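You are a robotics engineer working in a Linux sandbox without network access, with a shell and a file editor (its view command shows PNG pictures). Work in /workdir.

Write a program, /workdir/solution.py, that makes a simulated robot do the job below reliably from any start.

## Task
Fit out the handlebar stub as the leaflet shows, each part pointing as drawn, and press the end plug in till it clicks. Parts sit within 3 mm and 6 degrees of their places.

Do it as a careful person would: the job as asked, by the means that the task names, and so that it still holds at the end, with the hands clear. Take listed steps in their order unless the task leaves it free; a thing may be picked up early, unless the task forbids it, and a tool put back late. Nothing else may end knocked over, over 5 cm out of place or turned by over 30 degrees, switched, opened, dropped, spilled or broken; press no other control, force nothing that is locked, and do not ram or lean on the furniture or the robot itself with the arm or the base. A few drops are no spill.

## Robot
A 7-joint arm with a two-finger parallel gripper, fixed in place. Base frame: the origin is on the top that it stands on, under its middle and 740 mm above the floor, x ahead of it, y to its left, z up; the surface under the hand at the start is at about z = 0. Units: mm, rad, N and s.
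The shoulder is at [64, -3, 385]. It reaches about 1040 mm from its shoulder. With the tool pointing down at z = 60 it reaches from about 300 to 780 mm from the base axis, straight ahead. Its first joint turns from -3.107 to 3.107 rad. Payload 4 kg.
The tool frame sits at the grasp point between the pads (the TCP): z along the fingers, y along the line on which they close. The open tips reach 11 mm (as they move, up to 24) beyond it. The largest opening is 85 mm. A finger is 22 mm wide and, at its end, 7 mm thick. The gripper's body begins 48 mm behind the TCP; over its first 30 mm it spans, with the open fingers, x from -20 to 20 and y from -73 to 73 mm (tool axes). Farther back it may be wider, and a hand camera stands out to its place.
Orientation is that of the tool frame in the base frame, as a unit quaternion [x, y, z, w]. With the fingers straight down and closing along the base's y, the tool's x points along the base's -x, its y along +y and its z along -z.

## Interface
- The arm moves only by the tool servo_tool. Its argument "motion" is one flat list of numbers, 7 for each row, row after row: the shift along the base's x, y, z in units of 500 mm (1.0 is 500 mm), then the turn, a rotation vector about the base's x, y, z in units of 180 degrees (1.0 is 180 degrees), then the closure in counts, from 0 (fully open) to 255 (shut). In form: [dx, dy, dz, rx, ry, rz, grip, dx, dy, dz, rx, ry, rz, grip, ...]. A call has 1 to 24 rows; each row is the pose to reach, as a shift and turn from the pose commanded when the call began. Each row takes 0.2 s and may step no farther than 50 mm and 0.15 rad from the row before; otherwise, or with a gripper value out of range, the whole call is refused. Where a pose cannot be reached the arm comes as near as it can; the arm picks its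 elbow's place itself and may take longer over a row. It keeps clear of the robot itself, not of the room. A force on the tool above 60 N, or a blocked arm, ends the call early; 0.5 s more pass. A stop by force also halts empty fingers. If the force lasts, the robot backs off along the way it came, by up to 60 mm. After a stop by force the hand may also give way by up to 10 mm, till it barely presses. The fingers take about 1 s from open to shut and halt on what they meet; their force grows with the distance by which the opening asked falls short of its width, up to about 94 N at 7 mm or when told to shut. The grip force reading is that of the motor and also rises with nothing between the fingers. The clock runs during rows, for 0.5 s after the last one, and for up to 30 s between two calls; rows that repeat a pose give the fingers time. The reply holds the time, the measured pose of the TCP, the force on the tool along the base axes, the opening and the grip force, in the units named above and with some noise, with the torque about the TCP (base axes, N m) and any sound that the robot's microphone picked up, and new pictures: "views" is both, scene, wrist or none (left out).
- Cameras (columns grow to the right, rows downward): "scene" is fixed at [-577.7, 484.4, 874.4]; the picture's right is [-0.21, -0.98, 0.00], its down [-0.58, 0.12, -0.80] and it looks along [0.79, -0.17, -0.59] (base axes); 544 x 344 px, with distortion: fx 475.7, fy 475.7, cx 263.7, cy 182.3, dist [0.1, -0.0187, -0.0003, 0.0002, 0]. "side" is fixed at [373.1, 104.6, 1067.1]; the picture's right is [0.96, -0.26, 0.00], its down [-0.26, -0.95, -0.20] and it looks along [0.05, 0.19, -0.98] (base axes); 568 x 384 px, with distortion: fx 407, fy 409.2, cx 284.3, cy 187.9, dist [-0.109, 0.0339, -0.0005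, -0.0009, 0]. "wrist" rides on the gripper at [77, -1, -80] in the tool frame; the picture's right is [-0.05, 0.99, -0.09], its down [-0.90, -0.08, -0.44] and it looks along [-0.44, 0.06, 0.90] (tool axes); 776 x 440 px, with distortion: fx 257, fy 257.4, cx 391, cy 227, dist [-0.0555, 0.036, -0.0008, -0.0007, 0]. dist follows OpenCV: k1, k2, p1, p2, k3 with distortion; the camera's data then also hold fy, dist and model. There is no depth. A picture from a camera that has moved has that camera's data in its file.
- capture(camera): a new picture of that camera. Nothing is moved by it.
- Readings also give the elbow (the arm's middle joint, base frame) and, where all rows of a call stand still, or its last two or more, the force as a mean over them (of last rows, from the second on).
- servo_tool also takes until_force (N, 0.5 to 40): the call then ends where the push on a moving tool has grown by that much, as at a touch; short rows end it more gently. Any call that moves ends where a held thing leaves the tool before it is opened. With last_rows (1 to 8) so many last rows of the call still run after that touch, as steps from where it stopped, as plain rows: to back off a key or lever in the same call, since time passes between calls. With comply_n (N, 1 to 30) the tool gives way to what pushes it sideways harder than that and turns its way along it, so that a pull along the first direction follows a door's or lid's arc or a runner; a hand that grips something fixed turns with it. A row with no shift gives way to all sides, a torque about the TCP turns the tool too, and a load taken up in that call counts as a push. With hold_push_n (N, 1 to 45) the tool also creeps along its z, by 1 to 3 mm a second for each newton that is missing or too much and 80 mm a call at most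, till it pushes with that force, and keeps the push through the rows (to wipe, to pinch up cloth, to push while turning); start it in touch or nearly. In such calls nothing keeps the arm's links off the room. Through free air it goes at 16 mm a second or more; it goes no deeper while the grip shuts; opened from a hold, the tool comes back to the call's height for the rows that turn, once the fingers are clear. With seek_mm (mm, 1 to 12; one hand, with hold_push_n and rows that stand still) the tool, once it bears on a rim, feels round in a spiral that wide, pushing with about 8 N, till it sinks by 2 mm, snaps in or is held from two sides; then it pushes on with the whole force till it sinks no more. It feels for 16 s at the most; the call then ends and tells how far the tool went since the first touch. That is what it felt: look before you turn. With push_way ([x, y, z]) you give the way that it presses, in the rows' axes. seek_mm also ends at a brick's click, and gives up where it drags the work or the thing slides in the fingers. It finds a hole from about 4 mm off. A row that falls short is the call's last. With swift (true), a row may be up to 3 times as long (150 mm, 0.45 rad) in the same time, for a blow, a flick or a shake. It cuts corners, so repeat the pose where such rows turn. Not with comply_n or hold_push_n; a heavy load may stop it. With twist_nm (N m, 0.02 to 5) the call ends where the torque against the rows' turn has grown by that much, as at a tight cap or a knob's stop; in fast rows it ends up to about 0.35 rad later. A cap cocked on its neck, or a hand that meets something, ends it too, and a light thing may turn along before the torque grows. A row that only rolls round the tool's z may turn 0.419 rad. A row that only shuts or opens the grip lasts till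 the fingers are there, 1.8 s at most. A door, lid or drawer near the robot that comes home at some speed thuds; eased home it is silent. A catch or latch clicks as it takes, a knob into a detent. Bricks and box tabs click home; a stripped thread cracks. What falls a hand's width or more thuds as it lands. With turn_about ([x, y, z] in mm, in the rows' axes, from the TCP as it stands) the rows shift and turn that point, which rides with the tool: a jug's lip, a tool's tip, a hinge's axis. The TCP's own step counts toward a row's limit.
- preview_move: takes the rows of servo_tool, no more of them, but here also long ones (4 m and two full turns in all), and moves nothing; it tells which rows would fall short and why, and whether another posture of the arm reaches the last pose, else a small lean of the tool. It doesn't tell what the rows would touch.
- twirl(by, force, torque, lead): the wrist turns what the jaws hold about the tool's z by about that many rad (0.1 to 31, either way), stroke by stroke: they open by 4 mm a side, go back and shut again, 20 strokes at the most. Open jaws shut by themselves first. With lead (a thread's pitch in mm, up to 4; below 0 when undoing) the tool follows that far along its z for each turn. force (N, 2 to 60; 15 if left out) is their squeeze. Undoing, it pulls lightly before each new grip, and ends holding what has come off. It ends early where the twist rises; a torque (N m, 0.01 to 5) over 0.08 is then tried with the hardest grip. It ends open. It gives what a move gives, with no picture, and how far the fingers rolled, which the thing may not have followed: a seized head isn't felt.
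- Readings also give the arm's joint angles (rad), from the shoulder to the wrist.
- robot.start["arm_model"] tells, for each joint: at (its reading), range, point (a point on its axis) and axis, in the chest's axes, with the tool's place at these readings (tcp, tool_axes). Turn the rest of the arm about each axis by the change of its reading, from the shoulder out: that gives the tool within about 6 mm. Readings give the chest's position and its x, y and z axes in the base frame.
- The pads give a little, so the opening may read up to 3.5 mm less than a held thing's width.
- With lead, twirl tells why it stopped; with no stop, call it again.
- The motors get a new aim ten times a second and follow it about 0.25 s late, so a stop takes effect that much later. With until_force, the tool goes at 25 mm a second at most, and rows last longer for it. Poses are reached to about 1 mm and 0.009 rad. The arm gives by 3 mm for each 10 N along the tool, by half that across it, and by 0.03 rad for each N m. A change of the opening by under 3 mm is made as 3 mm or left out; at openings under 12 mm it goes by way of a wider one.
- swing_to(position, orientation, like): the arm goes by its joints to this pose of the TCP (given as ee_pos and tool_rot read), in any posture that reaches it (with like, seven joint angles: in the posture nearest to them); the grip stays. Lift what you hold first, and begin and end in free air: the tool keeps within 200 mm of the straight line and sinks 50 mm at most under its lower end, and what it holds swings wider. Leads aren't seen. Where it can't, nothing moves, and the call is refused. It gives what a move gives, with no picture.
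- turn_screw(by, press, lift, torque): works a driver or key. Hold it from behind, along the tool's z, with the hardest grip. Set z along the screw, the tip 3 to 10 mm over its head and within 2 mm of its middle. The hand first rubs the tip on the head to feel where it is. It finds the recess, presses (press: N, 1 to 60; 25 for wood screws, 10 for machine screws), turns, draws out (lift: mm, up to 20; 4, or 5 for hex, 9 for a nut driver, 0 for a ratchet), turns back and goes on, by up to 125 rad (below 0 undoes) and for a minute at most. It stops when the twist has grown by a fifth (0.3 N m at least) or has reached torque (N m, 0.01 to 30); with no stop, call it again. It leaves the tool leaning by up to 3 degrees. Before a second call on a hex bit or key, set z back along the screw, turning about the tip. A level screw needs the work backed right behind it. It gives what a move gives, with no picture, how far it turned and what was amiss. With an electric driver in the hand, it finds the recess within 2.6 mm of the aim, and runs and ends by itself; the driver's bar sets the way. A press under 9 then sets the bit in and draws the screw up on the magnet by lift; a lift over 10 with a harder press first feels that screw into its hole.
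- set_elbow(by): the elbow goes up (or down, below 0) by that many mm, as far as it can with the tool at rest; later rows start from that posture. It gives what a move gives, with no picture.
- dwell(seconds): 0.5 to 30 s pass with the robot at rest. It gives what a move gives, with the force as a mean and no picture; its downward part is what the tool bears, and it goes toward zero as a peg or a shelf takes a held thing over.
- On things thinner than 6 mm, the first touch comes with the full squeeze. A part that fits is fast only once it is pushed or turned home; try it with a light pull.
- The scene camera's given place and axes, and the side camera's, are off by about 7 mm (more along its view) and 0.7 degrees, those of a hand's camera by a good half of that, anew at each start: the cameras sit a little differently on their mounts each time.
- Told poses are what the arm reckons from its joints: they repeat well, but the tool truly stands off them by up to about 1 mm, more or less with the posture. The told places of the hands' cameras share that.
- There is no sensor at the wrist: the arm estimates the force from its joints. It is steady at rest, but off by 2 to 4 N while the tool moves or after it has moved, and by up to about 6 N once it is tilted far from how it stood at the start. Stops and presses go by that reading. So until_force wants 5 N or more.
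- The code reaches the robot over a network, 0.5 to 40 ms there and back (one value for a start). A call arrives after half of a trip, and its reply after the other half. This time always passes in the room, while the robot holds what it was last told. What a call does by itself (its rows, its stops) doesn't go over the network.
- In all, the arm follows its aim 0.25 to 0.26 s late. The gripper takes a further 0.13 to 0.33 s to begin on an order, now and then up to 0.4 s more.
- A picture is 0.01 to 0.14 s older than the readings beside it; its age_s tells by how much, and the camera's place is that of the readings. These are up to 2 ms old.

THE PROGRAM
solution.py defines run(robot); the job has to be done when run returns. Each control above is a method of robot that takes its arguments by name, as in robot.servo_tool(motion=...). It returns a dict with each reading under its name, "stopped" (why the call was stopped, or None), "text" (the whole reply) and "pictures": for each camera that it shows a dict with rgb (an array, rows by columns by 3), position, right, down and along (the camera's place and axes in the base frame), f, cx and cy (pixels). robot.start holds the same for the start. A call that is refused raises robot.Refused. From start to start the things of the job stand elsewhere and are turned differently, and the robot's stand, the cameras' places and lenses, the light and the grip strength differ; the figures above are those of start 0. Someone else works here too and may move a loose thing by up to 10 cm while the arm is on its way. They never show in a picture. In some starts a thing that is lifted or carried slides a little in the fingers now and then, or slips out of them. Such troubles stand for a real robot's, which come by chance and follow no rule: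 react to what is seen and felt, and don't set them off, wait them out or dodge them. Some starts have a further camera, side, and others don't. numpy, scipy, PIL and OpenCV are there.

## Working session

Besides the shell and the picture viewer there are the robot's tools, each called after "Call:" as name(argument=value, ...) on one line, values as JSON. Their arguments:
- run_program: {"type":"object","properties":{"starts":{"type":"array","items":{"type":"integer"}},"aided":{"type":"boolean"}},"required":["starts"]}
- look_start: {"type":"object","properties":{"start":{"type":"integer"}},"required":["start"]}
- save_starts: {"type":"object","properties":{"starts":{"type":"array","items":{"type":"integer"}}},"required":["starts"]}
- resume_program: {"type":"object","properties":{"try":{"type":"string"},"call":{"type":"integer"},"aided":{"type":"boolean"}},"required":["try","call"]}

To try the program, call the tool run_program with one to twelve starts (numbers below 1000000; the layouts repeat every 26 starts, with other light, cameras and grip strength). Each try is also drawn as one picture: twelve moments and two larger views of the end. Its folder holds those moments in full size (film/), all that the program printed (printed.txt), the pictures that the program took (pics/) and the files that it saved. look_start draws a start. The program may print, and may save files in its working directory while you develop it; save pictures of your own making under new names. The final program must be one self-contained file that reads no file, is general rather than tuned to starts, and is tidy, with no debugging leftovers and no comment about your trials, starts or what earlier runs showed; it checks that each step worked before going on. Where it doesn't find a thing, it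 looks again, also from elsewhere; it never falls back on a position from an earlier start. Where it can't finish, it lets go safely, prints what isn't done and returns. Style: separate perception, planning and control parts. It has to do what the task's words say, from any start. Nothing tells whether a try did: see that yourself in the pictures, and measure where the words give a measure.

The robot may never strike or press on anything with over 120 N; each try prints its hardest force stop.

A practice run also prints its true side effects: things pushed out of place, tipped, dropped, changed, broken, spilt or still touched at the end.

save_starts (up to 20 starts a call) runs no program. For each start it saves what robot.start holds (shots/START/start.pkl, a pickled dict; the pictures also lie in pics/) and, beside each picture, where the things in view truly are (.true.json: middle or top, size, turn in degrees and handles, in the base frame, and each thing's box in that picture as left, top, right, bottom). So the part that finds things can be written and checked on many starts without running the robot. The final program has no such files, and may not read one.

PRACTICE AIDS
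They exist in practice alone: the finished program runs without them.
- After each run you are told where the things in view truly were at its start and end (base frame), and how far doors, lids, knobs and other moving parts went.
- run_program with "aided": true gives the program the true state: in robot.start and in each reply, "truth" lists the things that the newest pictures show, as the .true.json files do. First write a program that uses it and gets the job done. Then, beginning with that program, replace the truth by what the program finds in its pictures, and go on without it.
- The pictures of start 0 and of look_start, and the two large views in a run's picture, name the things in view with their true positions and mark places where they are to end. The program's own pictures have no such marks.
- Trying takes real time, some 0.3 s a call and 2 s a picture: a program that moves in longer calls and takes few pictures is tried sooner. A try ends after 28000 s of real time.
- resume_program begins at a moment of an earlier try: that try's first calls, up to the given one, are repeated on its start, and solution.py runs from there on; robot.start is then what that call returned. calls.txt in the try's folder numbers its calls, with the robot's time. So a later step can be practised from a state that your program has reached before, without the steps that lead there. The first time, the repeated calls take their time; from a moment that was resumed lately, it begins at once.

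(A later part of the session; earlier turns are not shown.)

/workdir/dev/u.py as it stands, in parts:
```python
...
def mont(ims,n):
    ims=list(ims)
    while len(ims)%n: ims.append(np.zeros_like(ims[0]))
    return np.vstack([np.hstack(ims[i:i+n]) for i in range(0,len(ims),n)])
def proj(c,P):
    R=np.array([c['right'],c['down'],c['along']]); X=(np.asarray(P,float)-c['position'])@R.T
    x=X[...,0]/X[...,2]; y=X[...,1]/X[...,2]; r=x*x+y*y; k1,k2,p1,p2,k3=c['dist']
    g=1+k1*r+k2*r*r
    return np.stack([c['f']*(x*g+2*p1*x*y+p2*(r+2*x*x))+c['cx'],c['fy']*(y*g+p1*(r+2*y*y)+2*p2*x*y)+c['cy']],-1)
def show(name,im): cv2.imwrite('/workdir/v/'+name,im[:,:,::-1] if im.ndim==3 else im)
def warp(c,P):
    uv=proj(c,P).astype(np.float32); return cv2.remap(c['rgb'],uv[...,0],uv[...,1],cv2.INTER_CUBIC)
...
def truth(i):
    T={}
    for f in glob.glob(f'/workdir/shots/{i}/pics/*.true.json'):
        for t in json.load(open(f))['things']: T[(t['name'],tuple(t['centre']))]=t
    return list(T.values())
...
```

Call:
run_program(starts=[11])

```text
start 11: the program ran to its end; ended at 74 s after 27 calls; force stops 0; side effects: none; picture: runs/006_start11/film.png
truly, at the start (base frame, mm): gear shifter middle [536.0, -404.0, -2.0], turned -155.0 degrees; brake lever middle [453.0, -377.0, 42.0], turned -108.0 degrees; brass bell middle [295.0, -349.0, 10.0], turned -104.0 degrees; lock ring middle [500.0, -277.0, -4.0], turned 73.0 degrees; rubber grip middle [573.0, -249.0, 37.0], turned -144.0 degrees; lock ring middle [457.0, -85.0, -4.0], turned -51.0 degrees; blue bar end middle [220.0, -165.0, 2.0], turned -54.0 degrees; end plug middle [346.0, -246.0, 2.0], turned -97.0 degrees; handlebar leaflet middle [701.0, -117.0, 115.0], turned -52.0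 degrees; brass thumb nut middle [202.0, 25.0, 107.0], turned -52.0 degrees; clamping flange middle [202.0, 25.0, 93.0], turned -52.0 degrees; felt wheel middle [202.0, 25.0, 79.0], turned -52.0 degrees; worn wheel middle [202.0, 25.0, 60.0], turned -52.0 degrees; arbor shaft middle [202.0, 25.0, 57.0], turned -52.0 degrees
truly, at the end (base frame, mm): gear shifter middle [536.0, -404.0, -2.0], turned -155.0 degrees; brake lever middle [453.0, -377.0, 42.0], turned -108.0 degrees; brass bell middle [295.0, -349.0, 10.0], turned -104.0 degrees; lock ring middle [500.0, -277.0, -4.0], turned 73.0 degrees; rubber grip middle [573.0, -249.0, 37.0], turned -144.0 degrees; lock ring middle [457.0, -85.0, -4.0], turned -51.0 degrees; blue bar end middle [220.0, -165.0, 2.0], turned -54.0 degrees; end plug middle [346.0, -246.0, 2.0], turned -97.0 degrees; brass thumb nut middle [202.0, 25.0, 107.0], turned -52.0 degrees; clamping flange middle [202.0, 25.0, 93.0], turned -52.0 degrees; felt wheel middle [202.0, 25.0, 79.0], turned -52.0 degrees; worn wheel middle [202.0, 25.0, 60.0], turned -52.0 degrees; arbor shaft middle [202.0, 25.0, 57.0], turned -52.0 degrees
98]}
swing [-0.64  0.28  0.    1.89 -0.73  1.65  0.85] 0.0 [-0.613, 0.283, 0.031, 1.892, -0.73, 1.66, 0.859] (array([ 0.4, -0.1, -0.1]), array([ 0.18, -0.36,  0.14])) 48.4 None
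0 51.1 [363.7, 31.4, 434.8] [ 0.6 -0.2 -0.2] [0.18 0.15 0.15] F [-1.7, -1.6, -1.2] [0.26, -0.17, 0.03] w 85.1 0.0 {'mean force': [-1.76, -1.66, -1.29], "joints allow a turn about the tool's z of": [4.014, -2.269]}
100 53.1 [363.7, 31.4, 434.8] [ 0.6 -0.2 -0.2] [0.18 0.15 0.15] F [-1.9, -1.6, -1.3] [0.27, -0.19, 0.01] w 52.4 0.0 {'mean force': [-1.74, -1.66, -1.31], "joints allow a turn about the tool's z of": [4.014, -2.269]}
160 55.0 [363.7, 31.4, 434.7] [ 0.6 -0.2 -0.3] [0.18 0.15 0.15] F [-1.6, -1.6, -1.2] [0.26, -0.16, 0.04] w 31.1 0.0 {'mean force': [-1.73, -1.68, -1.32], "joints allow a turn about the tool's z of": [4.014, -2.269]}
215 57.0 [363.7, 31.3, 434.7] [ 0.6 -0.3 -0.3] [0.18 0.15 0.15] F [-1.7, -1.6, -1.3] [0.26, -0.17, 0.02] w 13.1 0.1 {'mean force': [-1.72, -1.68, -1.29], "joints allow a turn about the tool's z of": [4.014, -2.269]}
255 58.7 [363.7, 31.3, 434.7] [ 0.6 -0.3 -0.3] [0.08 0.15 0.15] F [-1.6, -1.5, -1.1] [0.25, -0.17, 0.04] w 0.0 17.8 {'mean force': [-1.69, -1.67, -1.3], "joints allow a turn about the tool's z of": [4.014, -2.269]}
swing [-0.64  0.28  0.    1.89 -0.72  1.65 -0.73] 0.0 [-0.613, 0.283, 0.033, 1.894, -0.73, 1.658, -0.714] (array([ 0.1, -0.1, -0.3]), array([ 0.2 , -0.18,  0.12])) 64.0 None
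0 66.5 [363.1, 31.5, 434.7] [-0.  -0.1 -0.3] [ 0.09 -0.22  0.01] F [0.1, 0.5, -0.3] [-0.06, 0.15, 0.17] w 85.1 0.1 {'mean force': [0.19, 0.5, -0.43], "joints allow a turn about the tool's z of": [2.443, -6.109]}
100 68.6 [363.1, 31.5, 434.7] [-0.  -0.1 -0.3] [ 0.09 -0.22  0.01] F [0.1, 0.6, -0.4] [-0.04, 0.14, 0.17] w 52.4 0.2 {'mean force': [0.19, 0.54, -0.45], "joints allow a turn about the tool's z of": [2.443, -6.109]}
160 70.3 [363.1, 31.5, 434.6] [-0.  -0.1 -0.4] [ 0.09 -0.22  0.01] F [0.3, 0.7, -0.5] [-0.03, 0.15, 0.19] w 31.1 0.1 {'mean force': [0.19, 0.55, -0.45], "joints allow a turn about the tool's z of": [2.443, -6.109]}
215 72.3 [363.1, 31.5, 434.6] [-0.  -0.1 -0.4] [ 0.09 -0.22  0.01] F [0.2, 0.4, -0.5] [-0.01, 0.16, 0.19] w 13.1 0.0 {'mean force': [0.18, 0.53, -0.47], "joints allow a turn about the tool's z of": [2.443, -6.109]}
255 74.0 [363.2, 31.5, 434.5] [ 0.1 -0.1 -0.5] [ 0.09 -0.22  0.01] F [0.2, 0.6, -0.3] [-0.04, 0.15, 0.18] w 0.0 17.4 {'mean force': [0.16, 0.51, -0.47], "joints allow a turn about the tool's z of": [2.443, -6.109]}
```

```bash
cd /workdir; cat >> dev/u.py <<'E'
from scipy.spatial.transform import Rotation as Rot
def plane(c,o,ex,ey,xr,yr,k=2,grid=20,gamma=1):
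    xs=np.arange(xr[0],xr[1],1/k); ys=np.arange(yr[0],yr[1],1/k)
    P=np.asarray(o)+xs[None,:,None]*np.asarray(ex)+ys[:,None,None]*np.asarray(ey)
    im=(255*(warp(c,P)/255.)**gamma).astype(np.uint8); g=im.copy()
    for x in range(int(np.ceil(xr[0]/grid))*grid,xr[1],grid):
        u=int((x-xr[0])*k); cv2.line(g,(u,0),(u,9999),(0,255,255),1); cv2.putText(im,str(x),(u+1,10),0,0.35,(255,255,0)); cv2.putText(g,str(x),(u+1,10),0,0.35,(255,255,0))
    for y in range(int(np.ceil(yr[0]/grid))*grid,yr[1],grid):
        v=int((y-yr[0])*k); cv2.line(g,(0,v),(9999,v),(0,255,255),1); cv2.putText(im,str(y),(0,v-2),0,0.35,(255,255,0)); cv2.putText(g,str(y),(0,v-2),0,0.35,(255,255,0))
    return cv2.addWeighted(im,0.75,g,0.25,0)
E
python3 - <<'E'
import sys; sys.path.insert(0,'dev')
from u import *
L=pickle.load(open('runs/006_start11/log.pkl','rb'))
print(len(L))
def v(i,ax):
    r=L[i]; R=Rot.from_quat(r['tool_rot']).as_matrix()
    return plane(r['pictures']['scene'],r['ee_pos'],R[:,ax],R[:,2],(-90,140) if ax==0 else (-100,100),(-260,50),k=2,gamma=0.45)
top=np.hstack([v(3,0),v(13,0),v(6,1),v(8,1)])
leaf=cv2.resize(L[0]['pictures']['wrist']['rgb'][::-1,::-1][130:440,200:660],(920,620),interpolation=cv2.INTER_CUBIC)
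bot=np.hstack([v(17,1),v(19,1),leaf])
show('a.jpg',np.vstack([top,bot]))
E
```

```text
21
```

View /workdir/v/a.jpg

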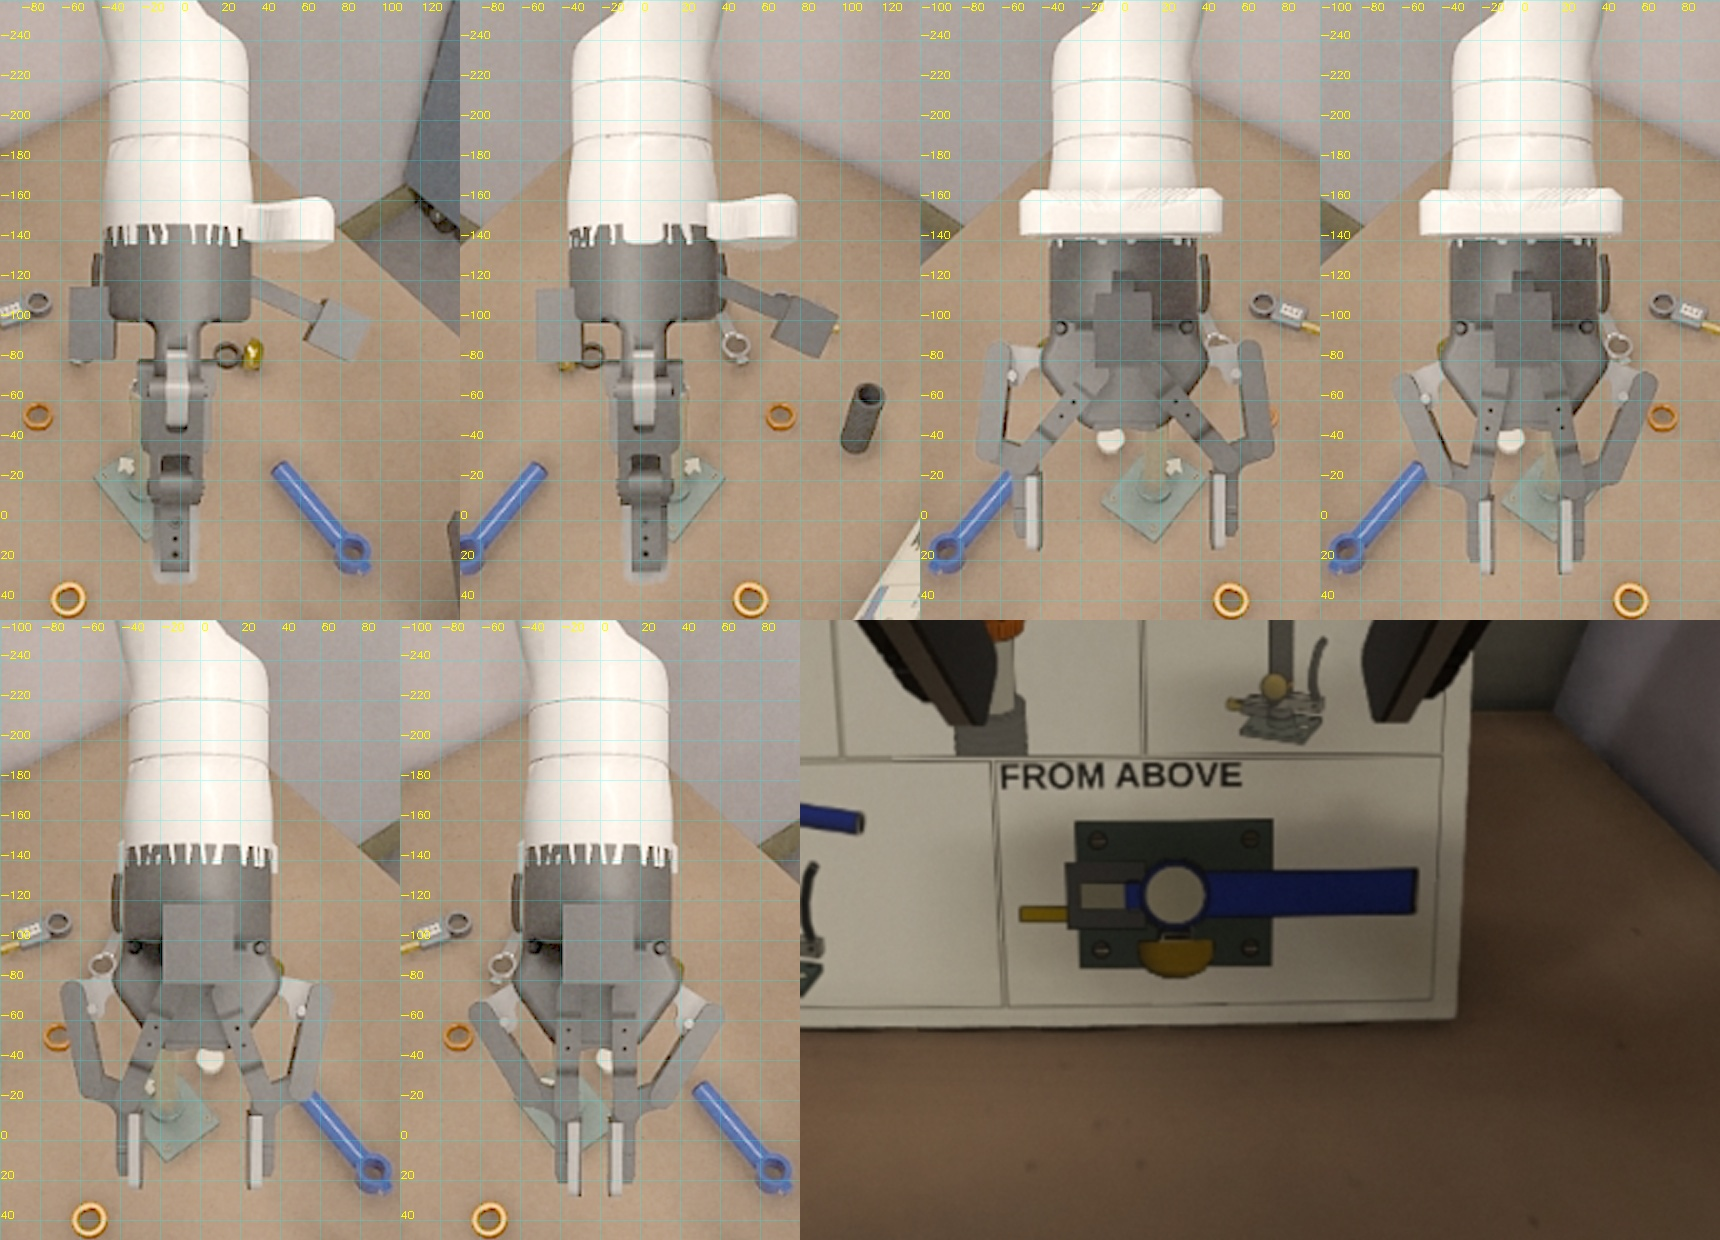

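```bash
mkdir -p /workdir/src; cd /workdir/src; cat > a_geometry.py <<'E'
"""Fits out the handlebar stub: shifter, brake lever, bell, lock ring, grip,
lock ring, bar end and end plug, each pointing as the leaflet draws it.

Sections: geometry, models, perception, planning, control, the job.
Lengths are in mm and angles in rad, in the robot's base frame.
"""
from dataclasses import dataclass, field, replace
from functools import cached_property, lru_cache

import cv2
import numpy as np
from scipy import ndimage
from scipy.spatial import ConvexHull
from scipy.spatial.transform import Rotation

# =============================================================================
# Geometry
# =============================================================================

X, Y, Z = np.eye(3)
DEG = np.pi / 180


def unit(v):
    v = np.asarray(v, float)
    return v / np.maximum(np.linalg.norm(v, axis=-1, keepdims=True), 1e-12)


def wrap(angle):
    return (angle + np.pi) % (2 * np.pi) - np.pi


def turn(vector):
    """Rotation matrix of a rotation vector."""
    return cv2.Rodrigues(np.asarray(vector, float))[0]


def turn_vector(matrix):
    return Rotation.from_matrix(matrix).as_rotvec()


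def turn_onto(a, b):
    """The shortest rotation that takes direction a to direction b."""
    axis = np.cross(a, b)
    angle = np.arctan2(np.linalg.norm(axis), np.dot(a, b))
    if np.linalg.norm(axis) < 1e-9:
        axis = np.cross(a, X if abs(a[0]) < 0.7 else Y)
    return turn(unit(axis) * angle)


def angle_between(a, b):
    return np.arccos(np.clip(unit(a) @ unit(b), -1, 1))


def bearing(v):
    return np.arctan2(v[1], v[0])


def heading(angle):
    return np.array([np.cos(angle), np.sin(angle), 0.0])


def lattice(*axes):
    """All combinations of the given coordinates, as an array of points."""
    return np.stack(np.meshgrid(*axes, indexing="ij"), -1)


class Pose:
    """A rigid placement: rotation R and position p."""

    def __init__(self, R=None, p=(0, 0, 0)):
        self.R = np.eye(3) if R is None else np.asarray(R, float)
        self.p = np.asarray(p, float)

    def __matmul__(self, other):
        return Pose(self.R @ other.R, self.R @ other.p + self.p)

    def __call__(self, points):
        return np.asarray(points) @ self.R.T + self.p

    def local(self, points):
        return (np.asarray(points) - self.p) @ self.R

    def inverse(self):
        return Pose(self.R.T, -self.p @ self.R)

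    def shifted(self, by):
        return Pose(self.R, self.p + by)

    def turned(self, rotation, about):
        return Pose(rotation @ self.R, rotation @ (self.p - about) + about)

    def gap(self, other):
        """Shift and rotation vector that lead from this pose to the other."""
        return other.p - self.p, turn_vector(other.R @ self.R.T)

    def toward(self, other, share):
        shift, spin = self.gap(other)
        return Pose(turn(spin * share) @ self.R, self.p + shift * share)


def slab_span(start, step, low, high):
    """Range of t in which start + t * step lies between low and high."""
    step = np.where(np.abs(step) < 1e-9, 1e-9, step)
    a, b = (low - start) / step, (high - start) / step
    return np.minimum(a, b), np.maximum(a, b)


def ball_span(start, step, radius):
    """Range of t in which start + t * step lies within radius of the origin."""
    a = np.maximum((step * step).sum(-1), 1e-12)
    middle = -(start * step).sum(-1) / a
    square = middle ** 2 - ((start * start).sum(-1) - radius ** 2) / a
    half = np.sqrt(np.maximum(square, 0))
    return middle - half, middle + half


def line_samples(a, b, pitch):
    """Points along a line, each with the line's direction."""
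    a, b = np.asarray(a, float), np.asarray(b, float)
    count = max(1, round(np.linalg.norm(b - a) / pitch))
    shares = (np.arange(count)[:, None] + 0.5) / count
    return np.hstack([a + shares * (b - a), np.tile(unit(b - a), (count, 1))])


def circle_samples(radius, height, pitch):
    """Points of a circle round z, each with the circle's direction there."""
    angles = np.linspace(0, 2 * np.pi, max(8, round(2 * np.pi * radius / pitch)), False)
    c, s, zero = np.cos(angles), np.sin(angles), 0 * angles
    return np.stack([radius * c, radius * s, zero + height, -s, c, zero], 1)


def corner_distance(excess):
    """Signed distance from a solid, given the excess over each of its bounds."""
    outside = np.sqrt(sum(np.maximum(e, 0) ** 2 for e in excess))
    return outside + np.minimum(np.maximum.reduce(excess), 0)


class Solid:
    """A simple solid. The kinds below work in the solid's own frame."""

    SKIN = 0.25
    frame = Pose()

    def distance(self, points):
        return self.own_distance(self.frame.local(points))

    def hides(self, points, eye):
        """Whether the solid lies between each of the points and the eye."""
        start = self.frame.local(points)
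        spans = self.own_spans(start, self.frame.local(eye) - start)
        return np.any([np.maximum(a, 0) < np.minimum(b, 1) for a, b in spans], 0)

    def edges(self, eye, pitch):
        """Points and directions of the edges and the outline, seen from the eye."""
        samples = np.vstack(self.own_edges(self.frame.local(eye), pitch))
        return self.frame(samples[:, :3]), samples[:, 3:] @ self.frame.R.T

    @cached_property
    def corners(self):
        """Points whose convex hull is that of the solid."""
        return self.frame(self.own_corners())


class Box(Solid):
    def __init__(self, colour, xs, ys, zs, frame=Pose()):
        bounds = np.array([xs, ys, zs], float)
        self.colour = colour
        self.half = np.abs(bounds[:, 1] - bounds[:, 0]) / 2
        self.frame = frame @ Pose(p=bounds.mean(1))

    def own_corners(self):
        return lattice(*[(-h, h) for h in self.half]).reshape(-1, 3)

    def own_distance(self, q):
        return corner_distance([np.abs(q[..., i]) - self.half[i] for i in range(3)])

    def own_spans(self, start, step):
        a, b = slab_span(start, step, self.SKIN - self.half, self.half - self.SKIN)
        return [(a.max(-1), b.min(-1))]

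    def own_edges(self, eye, pitch):
        return [self.wire_frame(pitch)]

    @lru_cache(256)
    def wire_frame(self, pitch):
        c = self.own_corners()
        return np.vstack([line_samples(c[i], c[i | bit], pitch)
                          for i in range(8) for bit in (1, 2, 4) if not i & bit])


class Rod(Solid):
    """A cylinder from a to b, hollow if it has a bore. Rims are its sharp ends."""

    def __init__(self, colour, a, b, radius, bore=0.0, rims=(0, 1)):
        along = np.subtract(b, a, dtype=float)
        self.colour, self.radius, self.bore, self.rims = colour, radius, bore, rims
        self.length = np.linalg.norm(along)
        self.frame = Pose(turn_onto(Z, unit(along)), a)

    def own_corners(self):
        return np.vstack([circle_samples(self.radius, z, self.radius * np.pi / 12)
                          for z in (0, self.length)])[:, :3]

    def own_distance(self, q):
        r = np.hypot(q[..., 0], q[..., 1])
        across = np.maximum(r - self.radius, self.bore - r) if self.bore else r - self.radius
        return corner_distance([across, np.abs(q[..., 2] - self.length / 2) - self.length / 2])

    def own_spans(self, start, step):
        a, b = slab_span(start[:, 2], step[:, 2], self.SKIN, self.length - self.SKIN)
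        c, d = ball_span(start[:, :2], step[:, :2], self.radius - self.SKIN)
        a, b = np.maximum(a, c), np.minimum(b, d)
        if not self.bore:
            return [(a, b)]
        c, d = ball_span(start[:, :2], step[:, :2], self.bore + self.SKIN)
        return [(a, np.minimum(b, c)), (np.maximum(a, d), b)]

    def own_edges(self, eye, pitch):
        found = [circle_samples(r, end * self.length, pitch)
                 for end in self.rims for r in (self.radius, self.bore) if r]
        spread = np.arccos(self.radius / max(np.hypot(eye[0], eye[1]), self.radius))
        for side in (-spread, spread):
            foot = self.radius * heading(bearing(eye) + side)
            found.append(line_samples(foot, foot + self.length * Z, pitch))
        return found


class Dome(Solid):
    """Half of a ball, stretched so that it spans from its flat side at a to b."""

    def __init__(self, colour, a, b, radius):
        along = np.subtract(b, a, dtype=float)
        self.colour, self.radius = colour, radius
        self.axes = np.array([radius, radius, np.linalg.norm(along)])
        self.frame = Pose(turn_onto(Z, unit(along)), a)

    def own_corners(self):
        return np.vstack([circle_samples(np.cos(a), np.sin(a), np.pi / 12)
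                          for a in np.linspace(0, 1.5, 7)])[:, :3] * self.axes

    def own_distance(self, q):
        round_side = (np.linalg.norm(q / self.axes, axis=-1) - 1) * self.axes.min()
        return np.maximum(round_side, -q[..., 2])

    def own_spans(self, start, step):
        a, b = slab_span(start[:, 2], step[:, 2], self.SKIN, self.axes[2])
        c, d = ball_span(start / self.axes, step / self.axes, 1 - self.SKIN / self.radius)
        return [(np.maximum(a, c), np.minimum(b, d))]

    def own_edges(self, eye, pitch):
        eye = eye / self.axes
        near = min(1 / np.linalg.norm(eye), 0.99)
        limb = circle_samples(np.sqrt(1 - near ** 2), near, pitch / self.radius)
        limb = (limb.reshape(-1, 3) @ turn_onto(Z, unit(eye)).T * self.axes).reshape(-1, 6)
        return [circle_samples(self.radius, 0, pitch), limb[limb[:, 2] > 0]]


class Shape:
    """A union of solids, with the outlines of any marks printed on it."""

    def __init__(self, *solids, marks=()):
        self.solids, self.marks = solids, marks

    def distance(self, points):
        return np.minimum.reduce([s.distance(points) for s in self.solids])

    def hides(self, points, eye):
        return np.any([s.hides(points, eye) for s in self.solids], 0)

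    def edges(self, eye, pitch):
        """The edges that the shape itself leaves in sight of the eye."""
        found = [s.edges(eye, pitch) for s in self.solids]
        for mark in self.marks:
            found += [np.hsplit(line_samples(a, b, pitch), 2)
                      for a, b in zip(mark, mark[1:] + mark[:1])]
        points, directions = (np.vstack(column) for column in zip(*found))
        seen = ~self.hides(points, eye)
        return points[seen], directions[seen]

    @cached_property
    def corners(self):
        return np.vstack([s.corners for s in self.solids])

    def grid(self, pitch, margin):
        low, high = self.corners.min(0) - margin, self.corners.max(0) + margin
        counts = np.ceil((high - low) / pitch).astype(int) + 1
        return lattice(*map(np.linspace, low, high, counts)).reshape(-1, 3)

    @cached_property
    def filling(self):
        """Evenly spread points inside."""
        points = self.grid(1.5, -0.75)
        return points[self.distance(points) < 0]

    @cached_property
    def middle(self):
        return self.filling.mean(0)

    @lru_cache(256)
    def skin(self, pitch):
        """Points on the surface, about a pitch apart."""
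        points = self.grid(pitch, pitch / 4)
        depth = self.distance(points)
        shell = (depth > -0.3 * pitch) & (depth < 0.7 * pitch)
        points, depth = points[shell], depth[shell]
        slope = np.stack([self.distance(points + 0.01 * e) - depth for e in (X, Y, Z)], 1)
        return points - depth[:, None] * unit(slope)


@dataclass(frozen=True, eq=False)
class Body:
    """A shape at a place and in a size."""

    shape: Shape
    pose: Pose
    scale: float = 1.0

    def at(self, pose):
        return replace(self, pose=pose)

    def point(self, own):
        return self.pose(np.asarray(own) * self.scale)

    def own(self, points):
        return self.pose.local(points) / self.scale

    def distance(self, points):
        return self.shape.distance(self.own(points)) * self.scale

    def hides(self, points, eye):
        return self.shape.hides(self.own(points), self.own(eye))

    @property
    def middle(self):
        return self.point(self.shape.middle)

    @property
    def corners(self):
        return self.point(self.shape.corners)

    @property
    def axis(self):
        return self.pose.R[:, 2]
E
cat > b_models.py <<'E'


# =============================================================================
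# Models
# =============================================================================

def sleeve(colour, radius, height, bore=11.8):
    return Rod(colour, (0, 0, 0), (0, 0, height), radius, bore)

def flat(z, *corners):
    return [(x, y, z) for x, y in corners]

SHIFTER = Shape(sleeve("grey", 16, 14), Box("grey", (-50, -14), (-15, 15), (0, 13)), Box("yellow", (-71.5, -50), (-10, -3), (2, 11)),
   marks=[flat(13, (-44,-6),(-23,-6),(-23,6),(-44,6))])
LEVER = Shape(sleeve("steel", 15.8, 16), Box("steel", (-24,-15),(-5,5),(2,14)), Box("steel", (15,60),(-6,6),(0,16)),
   Rod("black",(54,0,14),(51,0,40),5,rims=()), Rod("black",(51,0,40),(53,0,75),5,rims=()), Rod("black",(53,0,75),(59,0,103),5,rims=(1,)))
BELL = Shape(sleeve("black", 14.7, 12), Box("black",(-6,6),(-21,-14),(0,10)), Dome("brass",(0,-21,21),(0,-41,21),18))
RING = Shape(sleeve("orange",16,10.2))
GRIP = Shape(sleeve("black",15.5,95.3))
BAR = Shape(sleeve("blue",16.5,24), Box("blue",(-24,-16),(-4,4),(4,20)), Rod("blue",(14,0,12),(113,0,12),11,rims=(1,)))
PLUG = Shape(Rod("white",(0,0,15),(0,0,23),14), Rod("white",(0,0,0),(0,0,15),9,rims=(0,)))
STUB = Shape(Box("teal",(-47,47),(-36,36),(0,6)), Rod("teal",(0,0,6),(0,0,16),17), Rod("steel",(0,0,16),(0,0,200),11.1,9.3))
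E
cat > c_vision.py <<'E'


# =============================================================================
# Perception: pictures, and fitting shapes to their edges
# =============================================================================

def sample(image, pixels):
    """The image's values at an array of (column, row) positions."""
    flat_list = np.ascontiguousarray(pixels, np.float32).reshape(-1, 2)
    count = len(flat_list)
    padded = np.zeros((count // 1024 + 1, 1024, 2), np.float32)
    padded.reshape(-1, 2)[:count] = flat_list
    values = cv2.remap(image, padded, None, cv2.INTER_LINEAR, borderMode=cv2.BORDER_REPLICATE)
    return values.reshape(-1, *image.shape[2:])[:count].reshape(pixels.shape[:-1] + image.shape[2:])


class Mount:
    """How far a camera truly sits from its told place, along and round its own axes."""

    def __init__(self):
        self.error = np.zeros(6)

    @property
    def pose(self):
        return Pose(turn(self.error[3:]), self.error[:3])


class View:
    """A picture with its camera's data, and the hand as it stood in it."""

    def __init__(self, picture, mount, hand=None):
        self.rgb = np.ascontiguousarray(picture["rgb"], np.uint8)
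        axes = np.transpose([picture["right"], picture["down"], picture["along"]])
        self.told = Pose(Rotation.from_matrix(axes).as_matrix(), picture["position"])
        self.focus = np.array([picture["f"], picture.get("fy", picture["f"])])
        self.centre = np.array([picture["cx"], picture["cy"]])
        self.lens = np.array(picture.get("dist", np.zeros(5)), float)
        self.mount, self.hand = mount, hand

    @property
    def pose(self):
        return self.told @ self.mount.pose

    def project(self, points):
        q = self.pose.local(points)
        depth = np.maximum(q[..., 2], 1.0)
        x, y = q[..., 0] / depth, q[..., 1] / depth
        k1, k2, p1, p2, k3 = self.lens
        r = np.minimum(x * x + y * y, 8.0)
        gain = np.maximum(1 + r * (k1 + r * (k2 + r * k3)), 0.7)
        skew = np.where(r < 8.0, 2 * (p1 * y + p2 * x), 0)
        bent = np.stack([x * (gain + skew) + p2 * r, y * (gain + skew) + p1 * r], -1)
        return bent * self.focus + self.centre

    def contains(self, pixels, margin=2):
        rows, columns = self.rgb.shape[:2]
        return ((pixels[..., 0] > margin) & (pixels[..., 0] < columns - 1 - margin)
                & (pixels[..., 1] > margin) & (pixels[..., 1] < rows - 1 - margin))

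    @cached_property
    def tone(self):
        """The picture on a scale on which dark and bright edges count alike."""
        return np.log(cv2.GaussianBlur(self.rgb.astype(np.float32), (0, 0), 0.6) + 60)

    @cached_property
    def grain(self):
        """The usual change of tone from pixel to pixel where there is no edge."""
        return float(np.median(np.linalg.norm(np.diff(self.tone[::4], axis=1), axis=2)))


class Outline:
    """The edges of a body that one view shows, to be matched with the picture."""

    def __init__(self, body, view, screens=()):
        eye = view.pose.p
        pixel = np.linalg.norm(body.middle - eye) / view.focus[0]
        points, directions = body.shape.edges(body.own(eye), 1.5 if pixel < 0.9 else 2.5)
        world = body.point(points)
        seen = view.contains(view.project(world), 4)
        for screen in [view.hand, *screens]:
            if screen is not None and seen.any():
                seen[seen] = ~screen.hides(world[seen], eye)
        self.view, self.points, self.directions = view, points[seen], directions[seen]
        self.share_seen = seen.mean()

    def trace(self, body):
        """The edge points in the room and the picture, their normals and weights."""
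        world = body.point(self.points)
        pixels = self.view.project(world)
        along = self.view.project(body.point(self.points + 0.1 * self.directions)) - pixels
        weights = np.minimum(np.linalg.norm(along, axis=1) * 10, 1)
        return world, pixels, unit(along)[:, ::-1] * (1, -1), weights

    def edges_near(self, pixels, normals, reach):
        """Offsets along the normals, and how surely the picture has an edge at each."""
        steps = np.arange(-np.ceil(reach) - 1, np.ceil(reach) + 1.1, 0.5)
        line = pixels[:, None] + steps[:, None] * normals[:, None]
        aside = normals[:, None, ::-1] * (1, -1)
        left, middle, right = (sample(self.view.tone, line + k * aside) for k in (-1, 0, 1))
        mean = (left + middle + right) / 3
        across = np.linalg.norm(mean[:, 2:] - mean[:, :-2], axis=2)
        along = np.linalg.norm(right - left, axis=2)[:, 2:-2] / 2
        before, here, after = across[:, :-2], across[:, 1:-1], across[:, 2:]
        peak = (here > before) & (here >= after)
        fine = 0.25 * (after - before) / np.maximum(2 * here - before - after, 1e-9)
        floor = 2.5 * self.view.grain + 0.012
        sure = (here ** 2 / (here ** 2 + 2 * along ** 2 + floor ** 2)) ** 2
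        return steps[2:-2] + fine * peak, sure * peak

    def match(self, body, blur):
        """Points, their pull in px per mm of shift, the offsets found and weights."""
        world, pixels, normals, weights = self.trace(body)
        pull = np.stack([((self.view.project(world + 0.1 * e) - pixels) * normals).sum(1)
                         for e in (X, Y, Z)], 1) * 10
        offsets, sure = self.edges_near(pixels, normals, 2.5 * blur)
        votes = sure * np.exp(-0.5 * (offsets / blur) ** 2)
        total = votes.sum(1) + 1e-9
        return world, pull, (votes * offsets).sum(1) / total, weights * total / (total + 0.2)

    def support(self, body):
        """How much of the outline lies on edges of the picture, and how much there is."""
        _, pixels, normals, weights = self.trace(body)
        offsets, sure = self.edges_near(pixels, normals, 2.5)
        return (sure * np.exp(-0.5 * offsets ** 2)).max(1) @ weights, weights.sum()
E
cat > ../build.sh <<'E'
#!/bin/bash
cd /workdir; cat src/[a-z]_*.py > dev/sol.py
E
chmod +x ../build.sh; ../build.sh; cd ..; cat > dev/measure.py <<'E'
import sys; sys.path.insert(0,'/workdir/dev')
from u import *
from sol import *
L=pickle.load(open('/workdir/runs/005_start28/log.pkl','rb'))
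m=Mount(); V=[View(r['pictures']['wrist'],m) for r in L]
S=144/137
def from_truth(shape,t,s,z0):
    c=(shape.corners.min(0)+shape.corners.max(0))/2*s
    R=turn(Z*t['yaw']*DEG); p=np.array(t['centre'])-R@c; p[2]=z0
    return Body(shape,Pose(R,p),s)
N={'gear shifter':SHIFTER,'brake lever':LEVER,'brass bell':BELL,'lock ring':RING,'rubber grip':GRIP,'blue bar end':BAR,'end plug':PLUG}
B=[from_truth(N[t['name']],t,S,-9) for t in truth(28) if t['name'] in N]
B.append(Body(STUB,Pose(turn(Z*-1*DEG),(403,304,-9)),S))
def overlay(v,bodies,box=None,k=3,screens=()):
    if box is None:
        uv=v.project(bodies[0].corners); c=(uv.min(0)+uv.max(0))/2; h=(uv.max(0)-uv.min(0)).max()/2+8; k=380/(2*h); o=c-h
    M=np.array([[k,0,-o[0]*k],[0,k,-o[1]*k]])
    im=cv2.warpAffine((255*(v.rgb/255.)**0.7).astype(np.uint8),M,(380,380),flags=cv2.INTER_CUBIC)
    for b in bodies:
        O=Outline(b,v,screens)
        for p in (v.project(b.point(O.points))-o)*k: cv2.circle(im,(int(p[0]*16),int(p[1]*16)),12,(0,255,0),-1,cv2.LINE_AA,4)
    return im
def bundle(B,idx,blurs,cam=True):
    for blur in blurs:
        OO={(i,j):Outline(B[i],v,[b for b in B if b is not B[i]]) for i in idx for j,v in enumerate(V)}
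        for it in range(3):
            n=len(B)*3+8; H=np.eye(n)*1e-3; g=np.zeros(n); ss=0;sw=0
            for (i,j),O in OO.items():
                if len(O.points)<10: continue
                w,pull,off,wt=O.match(B[i],blur); J=np.zeros((len(w),n)); C=V[j].pose
                wt=wt*(V[j].project(w)[:,1]<270)
                J[:,3*i:3*i+2]=pull[:,:2]; J[:,3*i+2]=np.cross(w-B[i].pose.p,pull)[:,2]/100
                if cam:
                    J[:,-8]=pull[:,2]; J[:,-6:-3]=-pull@C.R; J[:,-3:]=-np.cross(w-C.p,pull)@C.R/100
                H+=J.T@(J*wt[:,None]); g+=J.T@(wt*off); ss+=wt@off**2; sw+=wt.sum()
            d=np.linalg.solve(H+np.eye(n)*0.1,g)
            for i in range(len(B)): B[i]=B[i].at(Pose(turn(Z*d[3*i+2]/100)@B[i].pose.R,B[i].pose.p+[d[3*i],d[3*i+1],d[-8]]))
            m.error+=np.r_[d[-6:-3],d[-3:]/100]
        print(blur,np.sqrt(ss/sw).round(3),m.error[:3].round(2),(m.error[3:]/DEG).round(2),B[0].pose.p[2].round(2))
if __name__=='__main__':
    idx=[i for i,b in enumerate(B) if b.shape in (RING,GRIP,PLUG)]
    bundle(B,idx,[6,4,3,2,1.5,1,0.7])
    bundle(B,[i for i in range(len(B)) if i not in idx],[4,2,1],False)
    for b in B: print(b.pose.p.round(1),bearing(b.pose.R[:,0])/DEG)
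    pickle.dump((m.error,[(b.pose.R,b.pose.p) for b in B]),open('/workdir/dev/cal28.pkl','wb'))
    K={'shifter':SHIFTER,'bell':BELL,'bar':BAR,'lever':LEVER,'plug':PLUG,'grip':GRIP,'top':STUB,'plate':STUB}
    ims=[overlay(V[j],[b for b in B if b.shape is K[L[j]['name']]]) for j in (0,1,3,4,5,8,10,11,13,15,19,21)]
    show('a.jpg',mont(ims,4))
E
python3 dev/measure.py
```

```text
6 1.637 [ 1.89 -0.26 -3.  ] [-0.02 -0.16  0.15] -9.75
4 1.158 [ 2.14 -0.36 -3.22] [-0.02 -0.19  0.13] -9.7
3 0.947 [ 2.11 -0.32 -3.28] [-0.01 -0.19  0.14] -9.52
2 0.798 [ 2.13 -0.15 -3.36] [ 0.01 -0.19  0.15] -9.28
1.5 0.778 [ 2.15 -0.13 -3.36] [ 0.01 -0.19  0.15] -9.22
1 0.738 [ 2.09 -0.15 -3.45] [-0.   -0.17  0.16] -9.19
0.7 0.645 [ 2.01 -0.19 -3.62] [-0.03 -0.15  0.18] -9.22
4 1.556 [ 2.01 -0.19 -3.62] [-0.03 -0.15  0.18] -9.22
2 1.085 [ 2.01 -0.19 -3.62] [-0.03 -0.15  0.18] -9.22
1 0.835 [ 2.01 -0.19 -3.62] [-0.03 -0.15  0.18] -9.22
[600.5 253.1  -9.2] -46.32675288882513
[336.4 147.3  -9.2] 43.2412778143124
[719.8 322.1  -9.2] -169.71206497631258
[670.9 104.6  -9.2] 133.79817434716844
[336.8 372.9  -9.2] -112.17925905665554
[496.3 322.2  -9.2] -12.3751658617939
[541.9 100.   -9.2] 109.76826967206316
[246.5 208.1  -9.2] -142.31248073364526
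[400.9 304.4  -9.2] 3.1850099440642685
```

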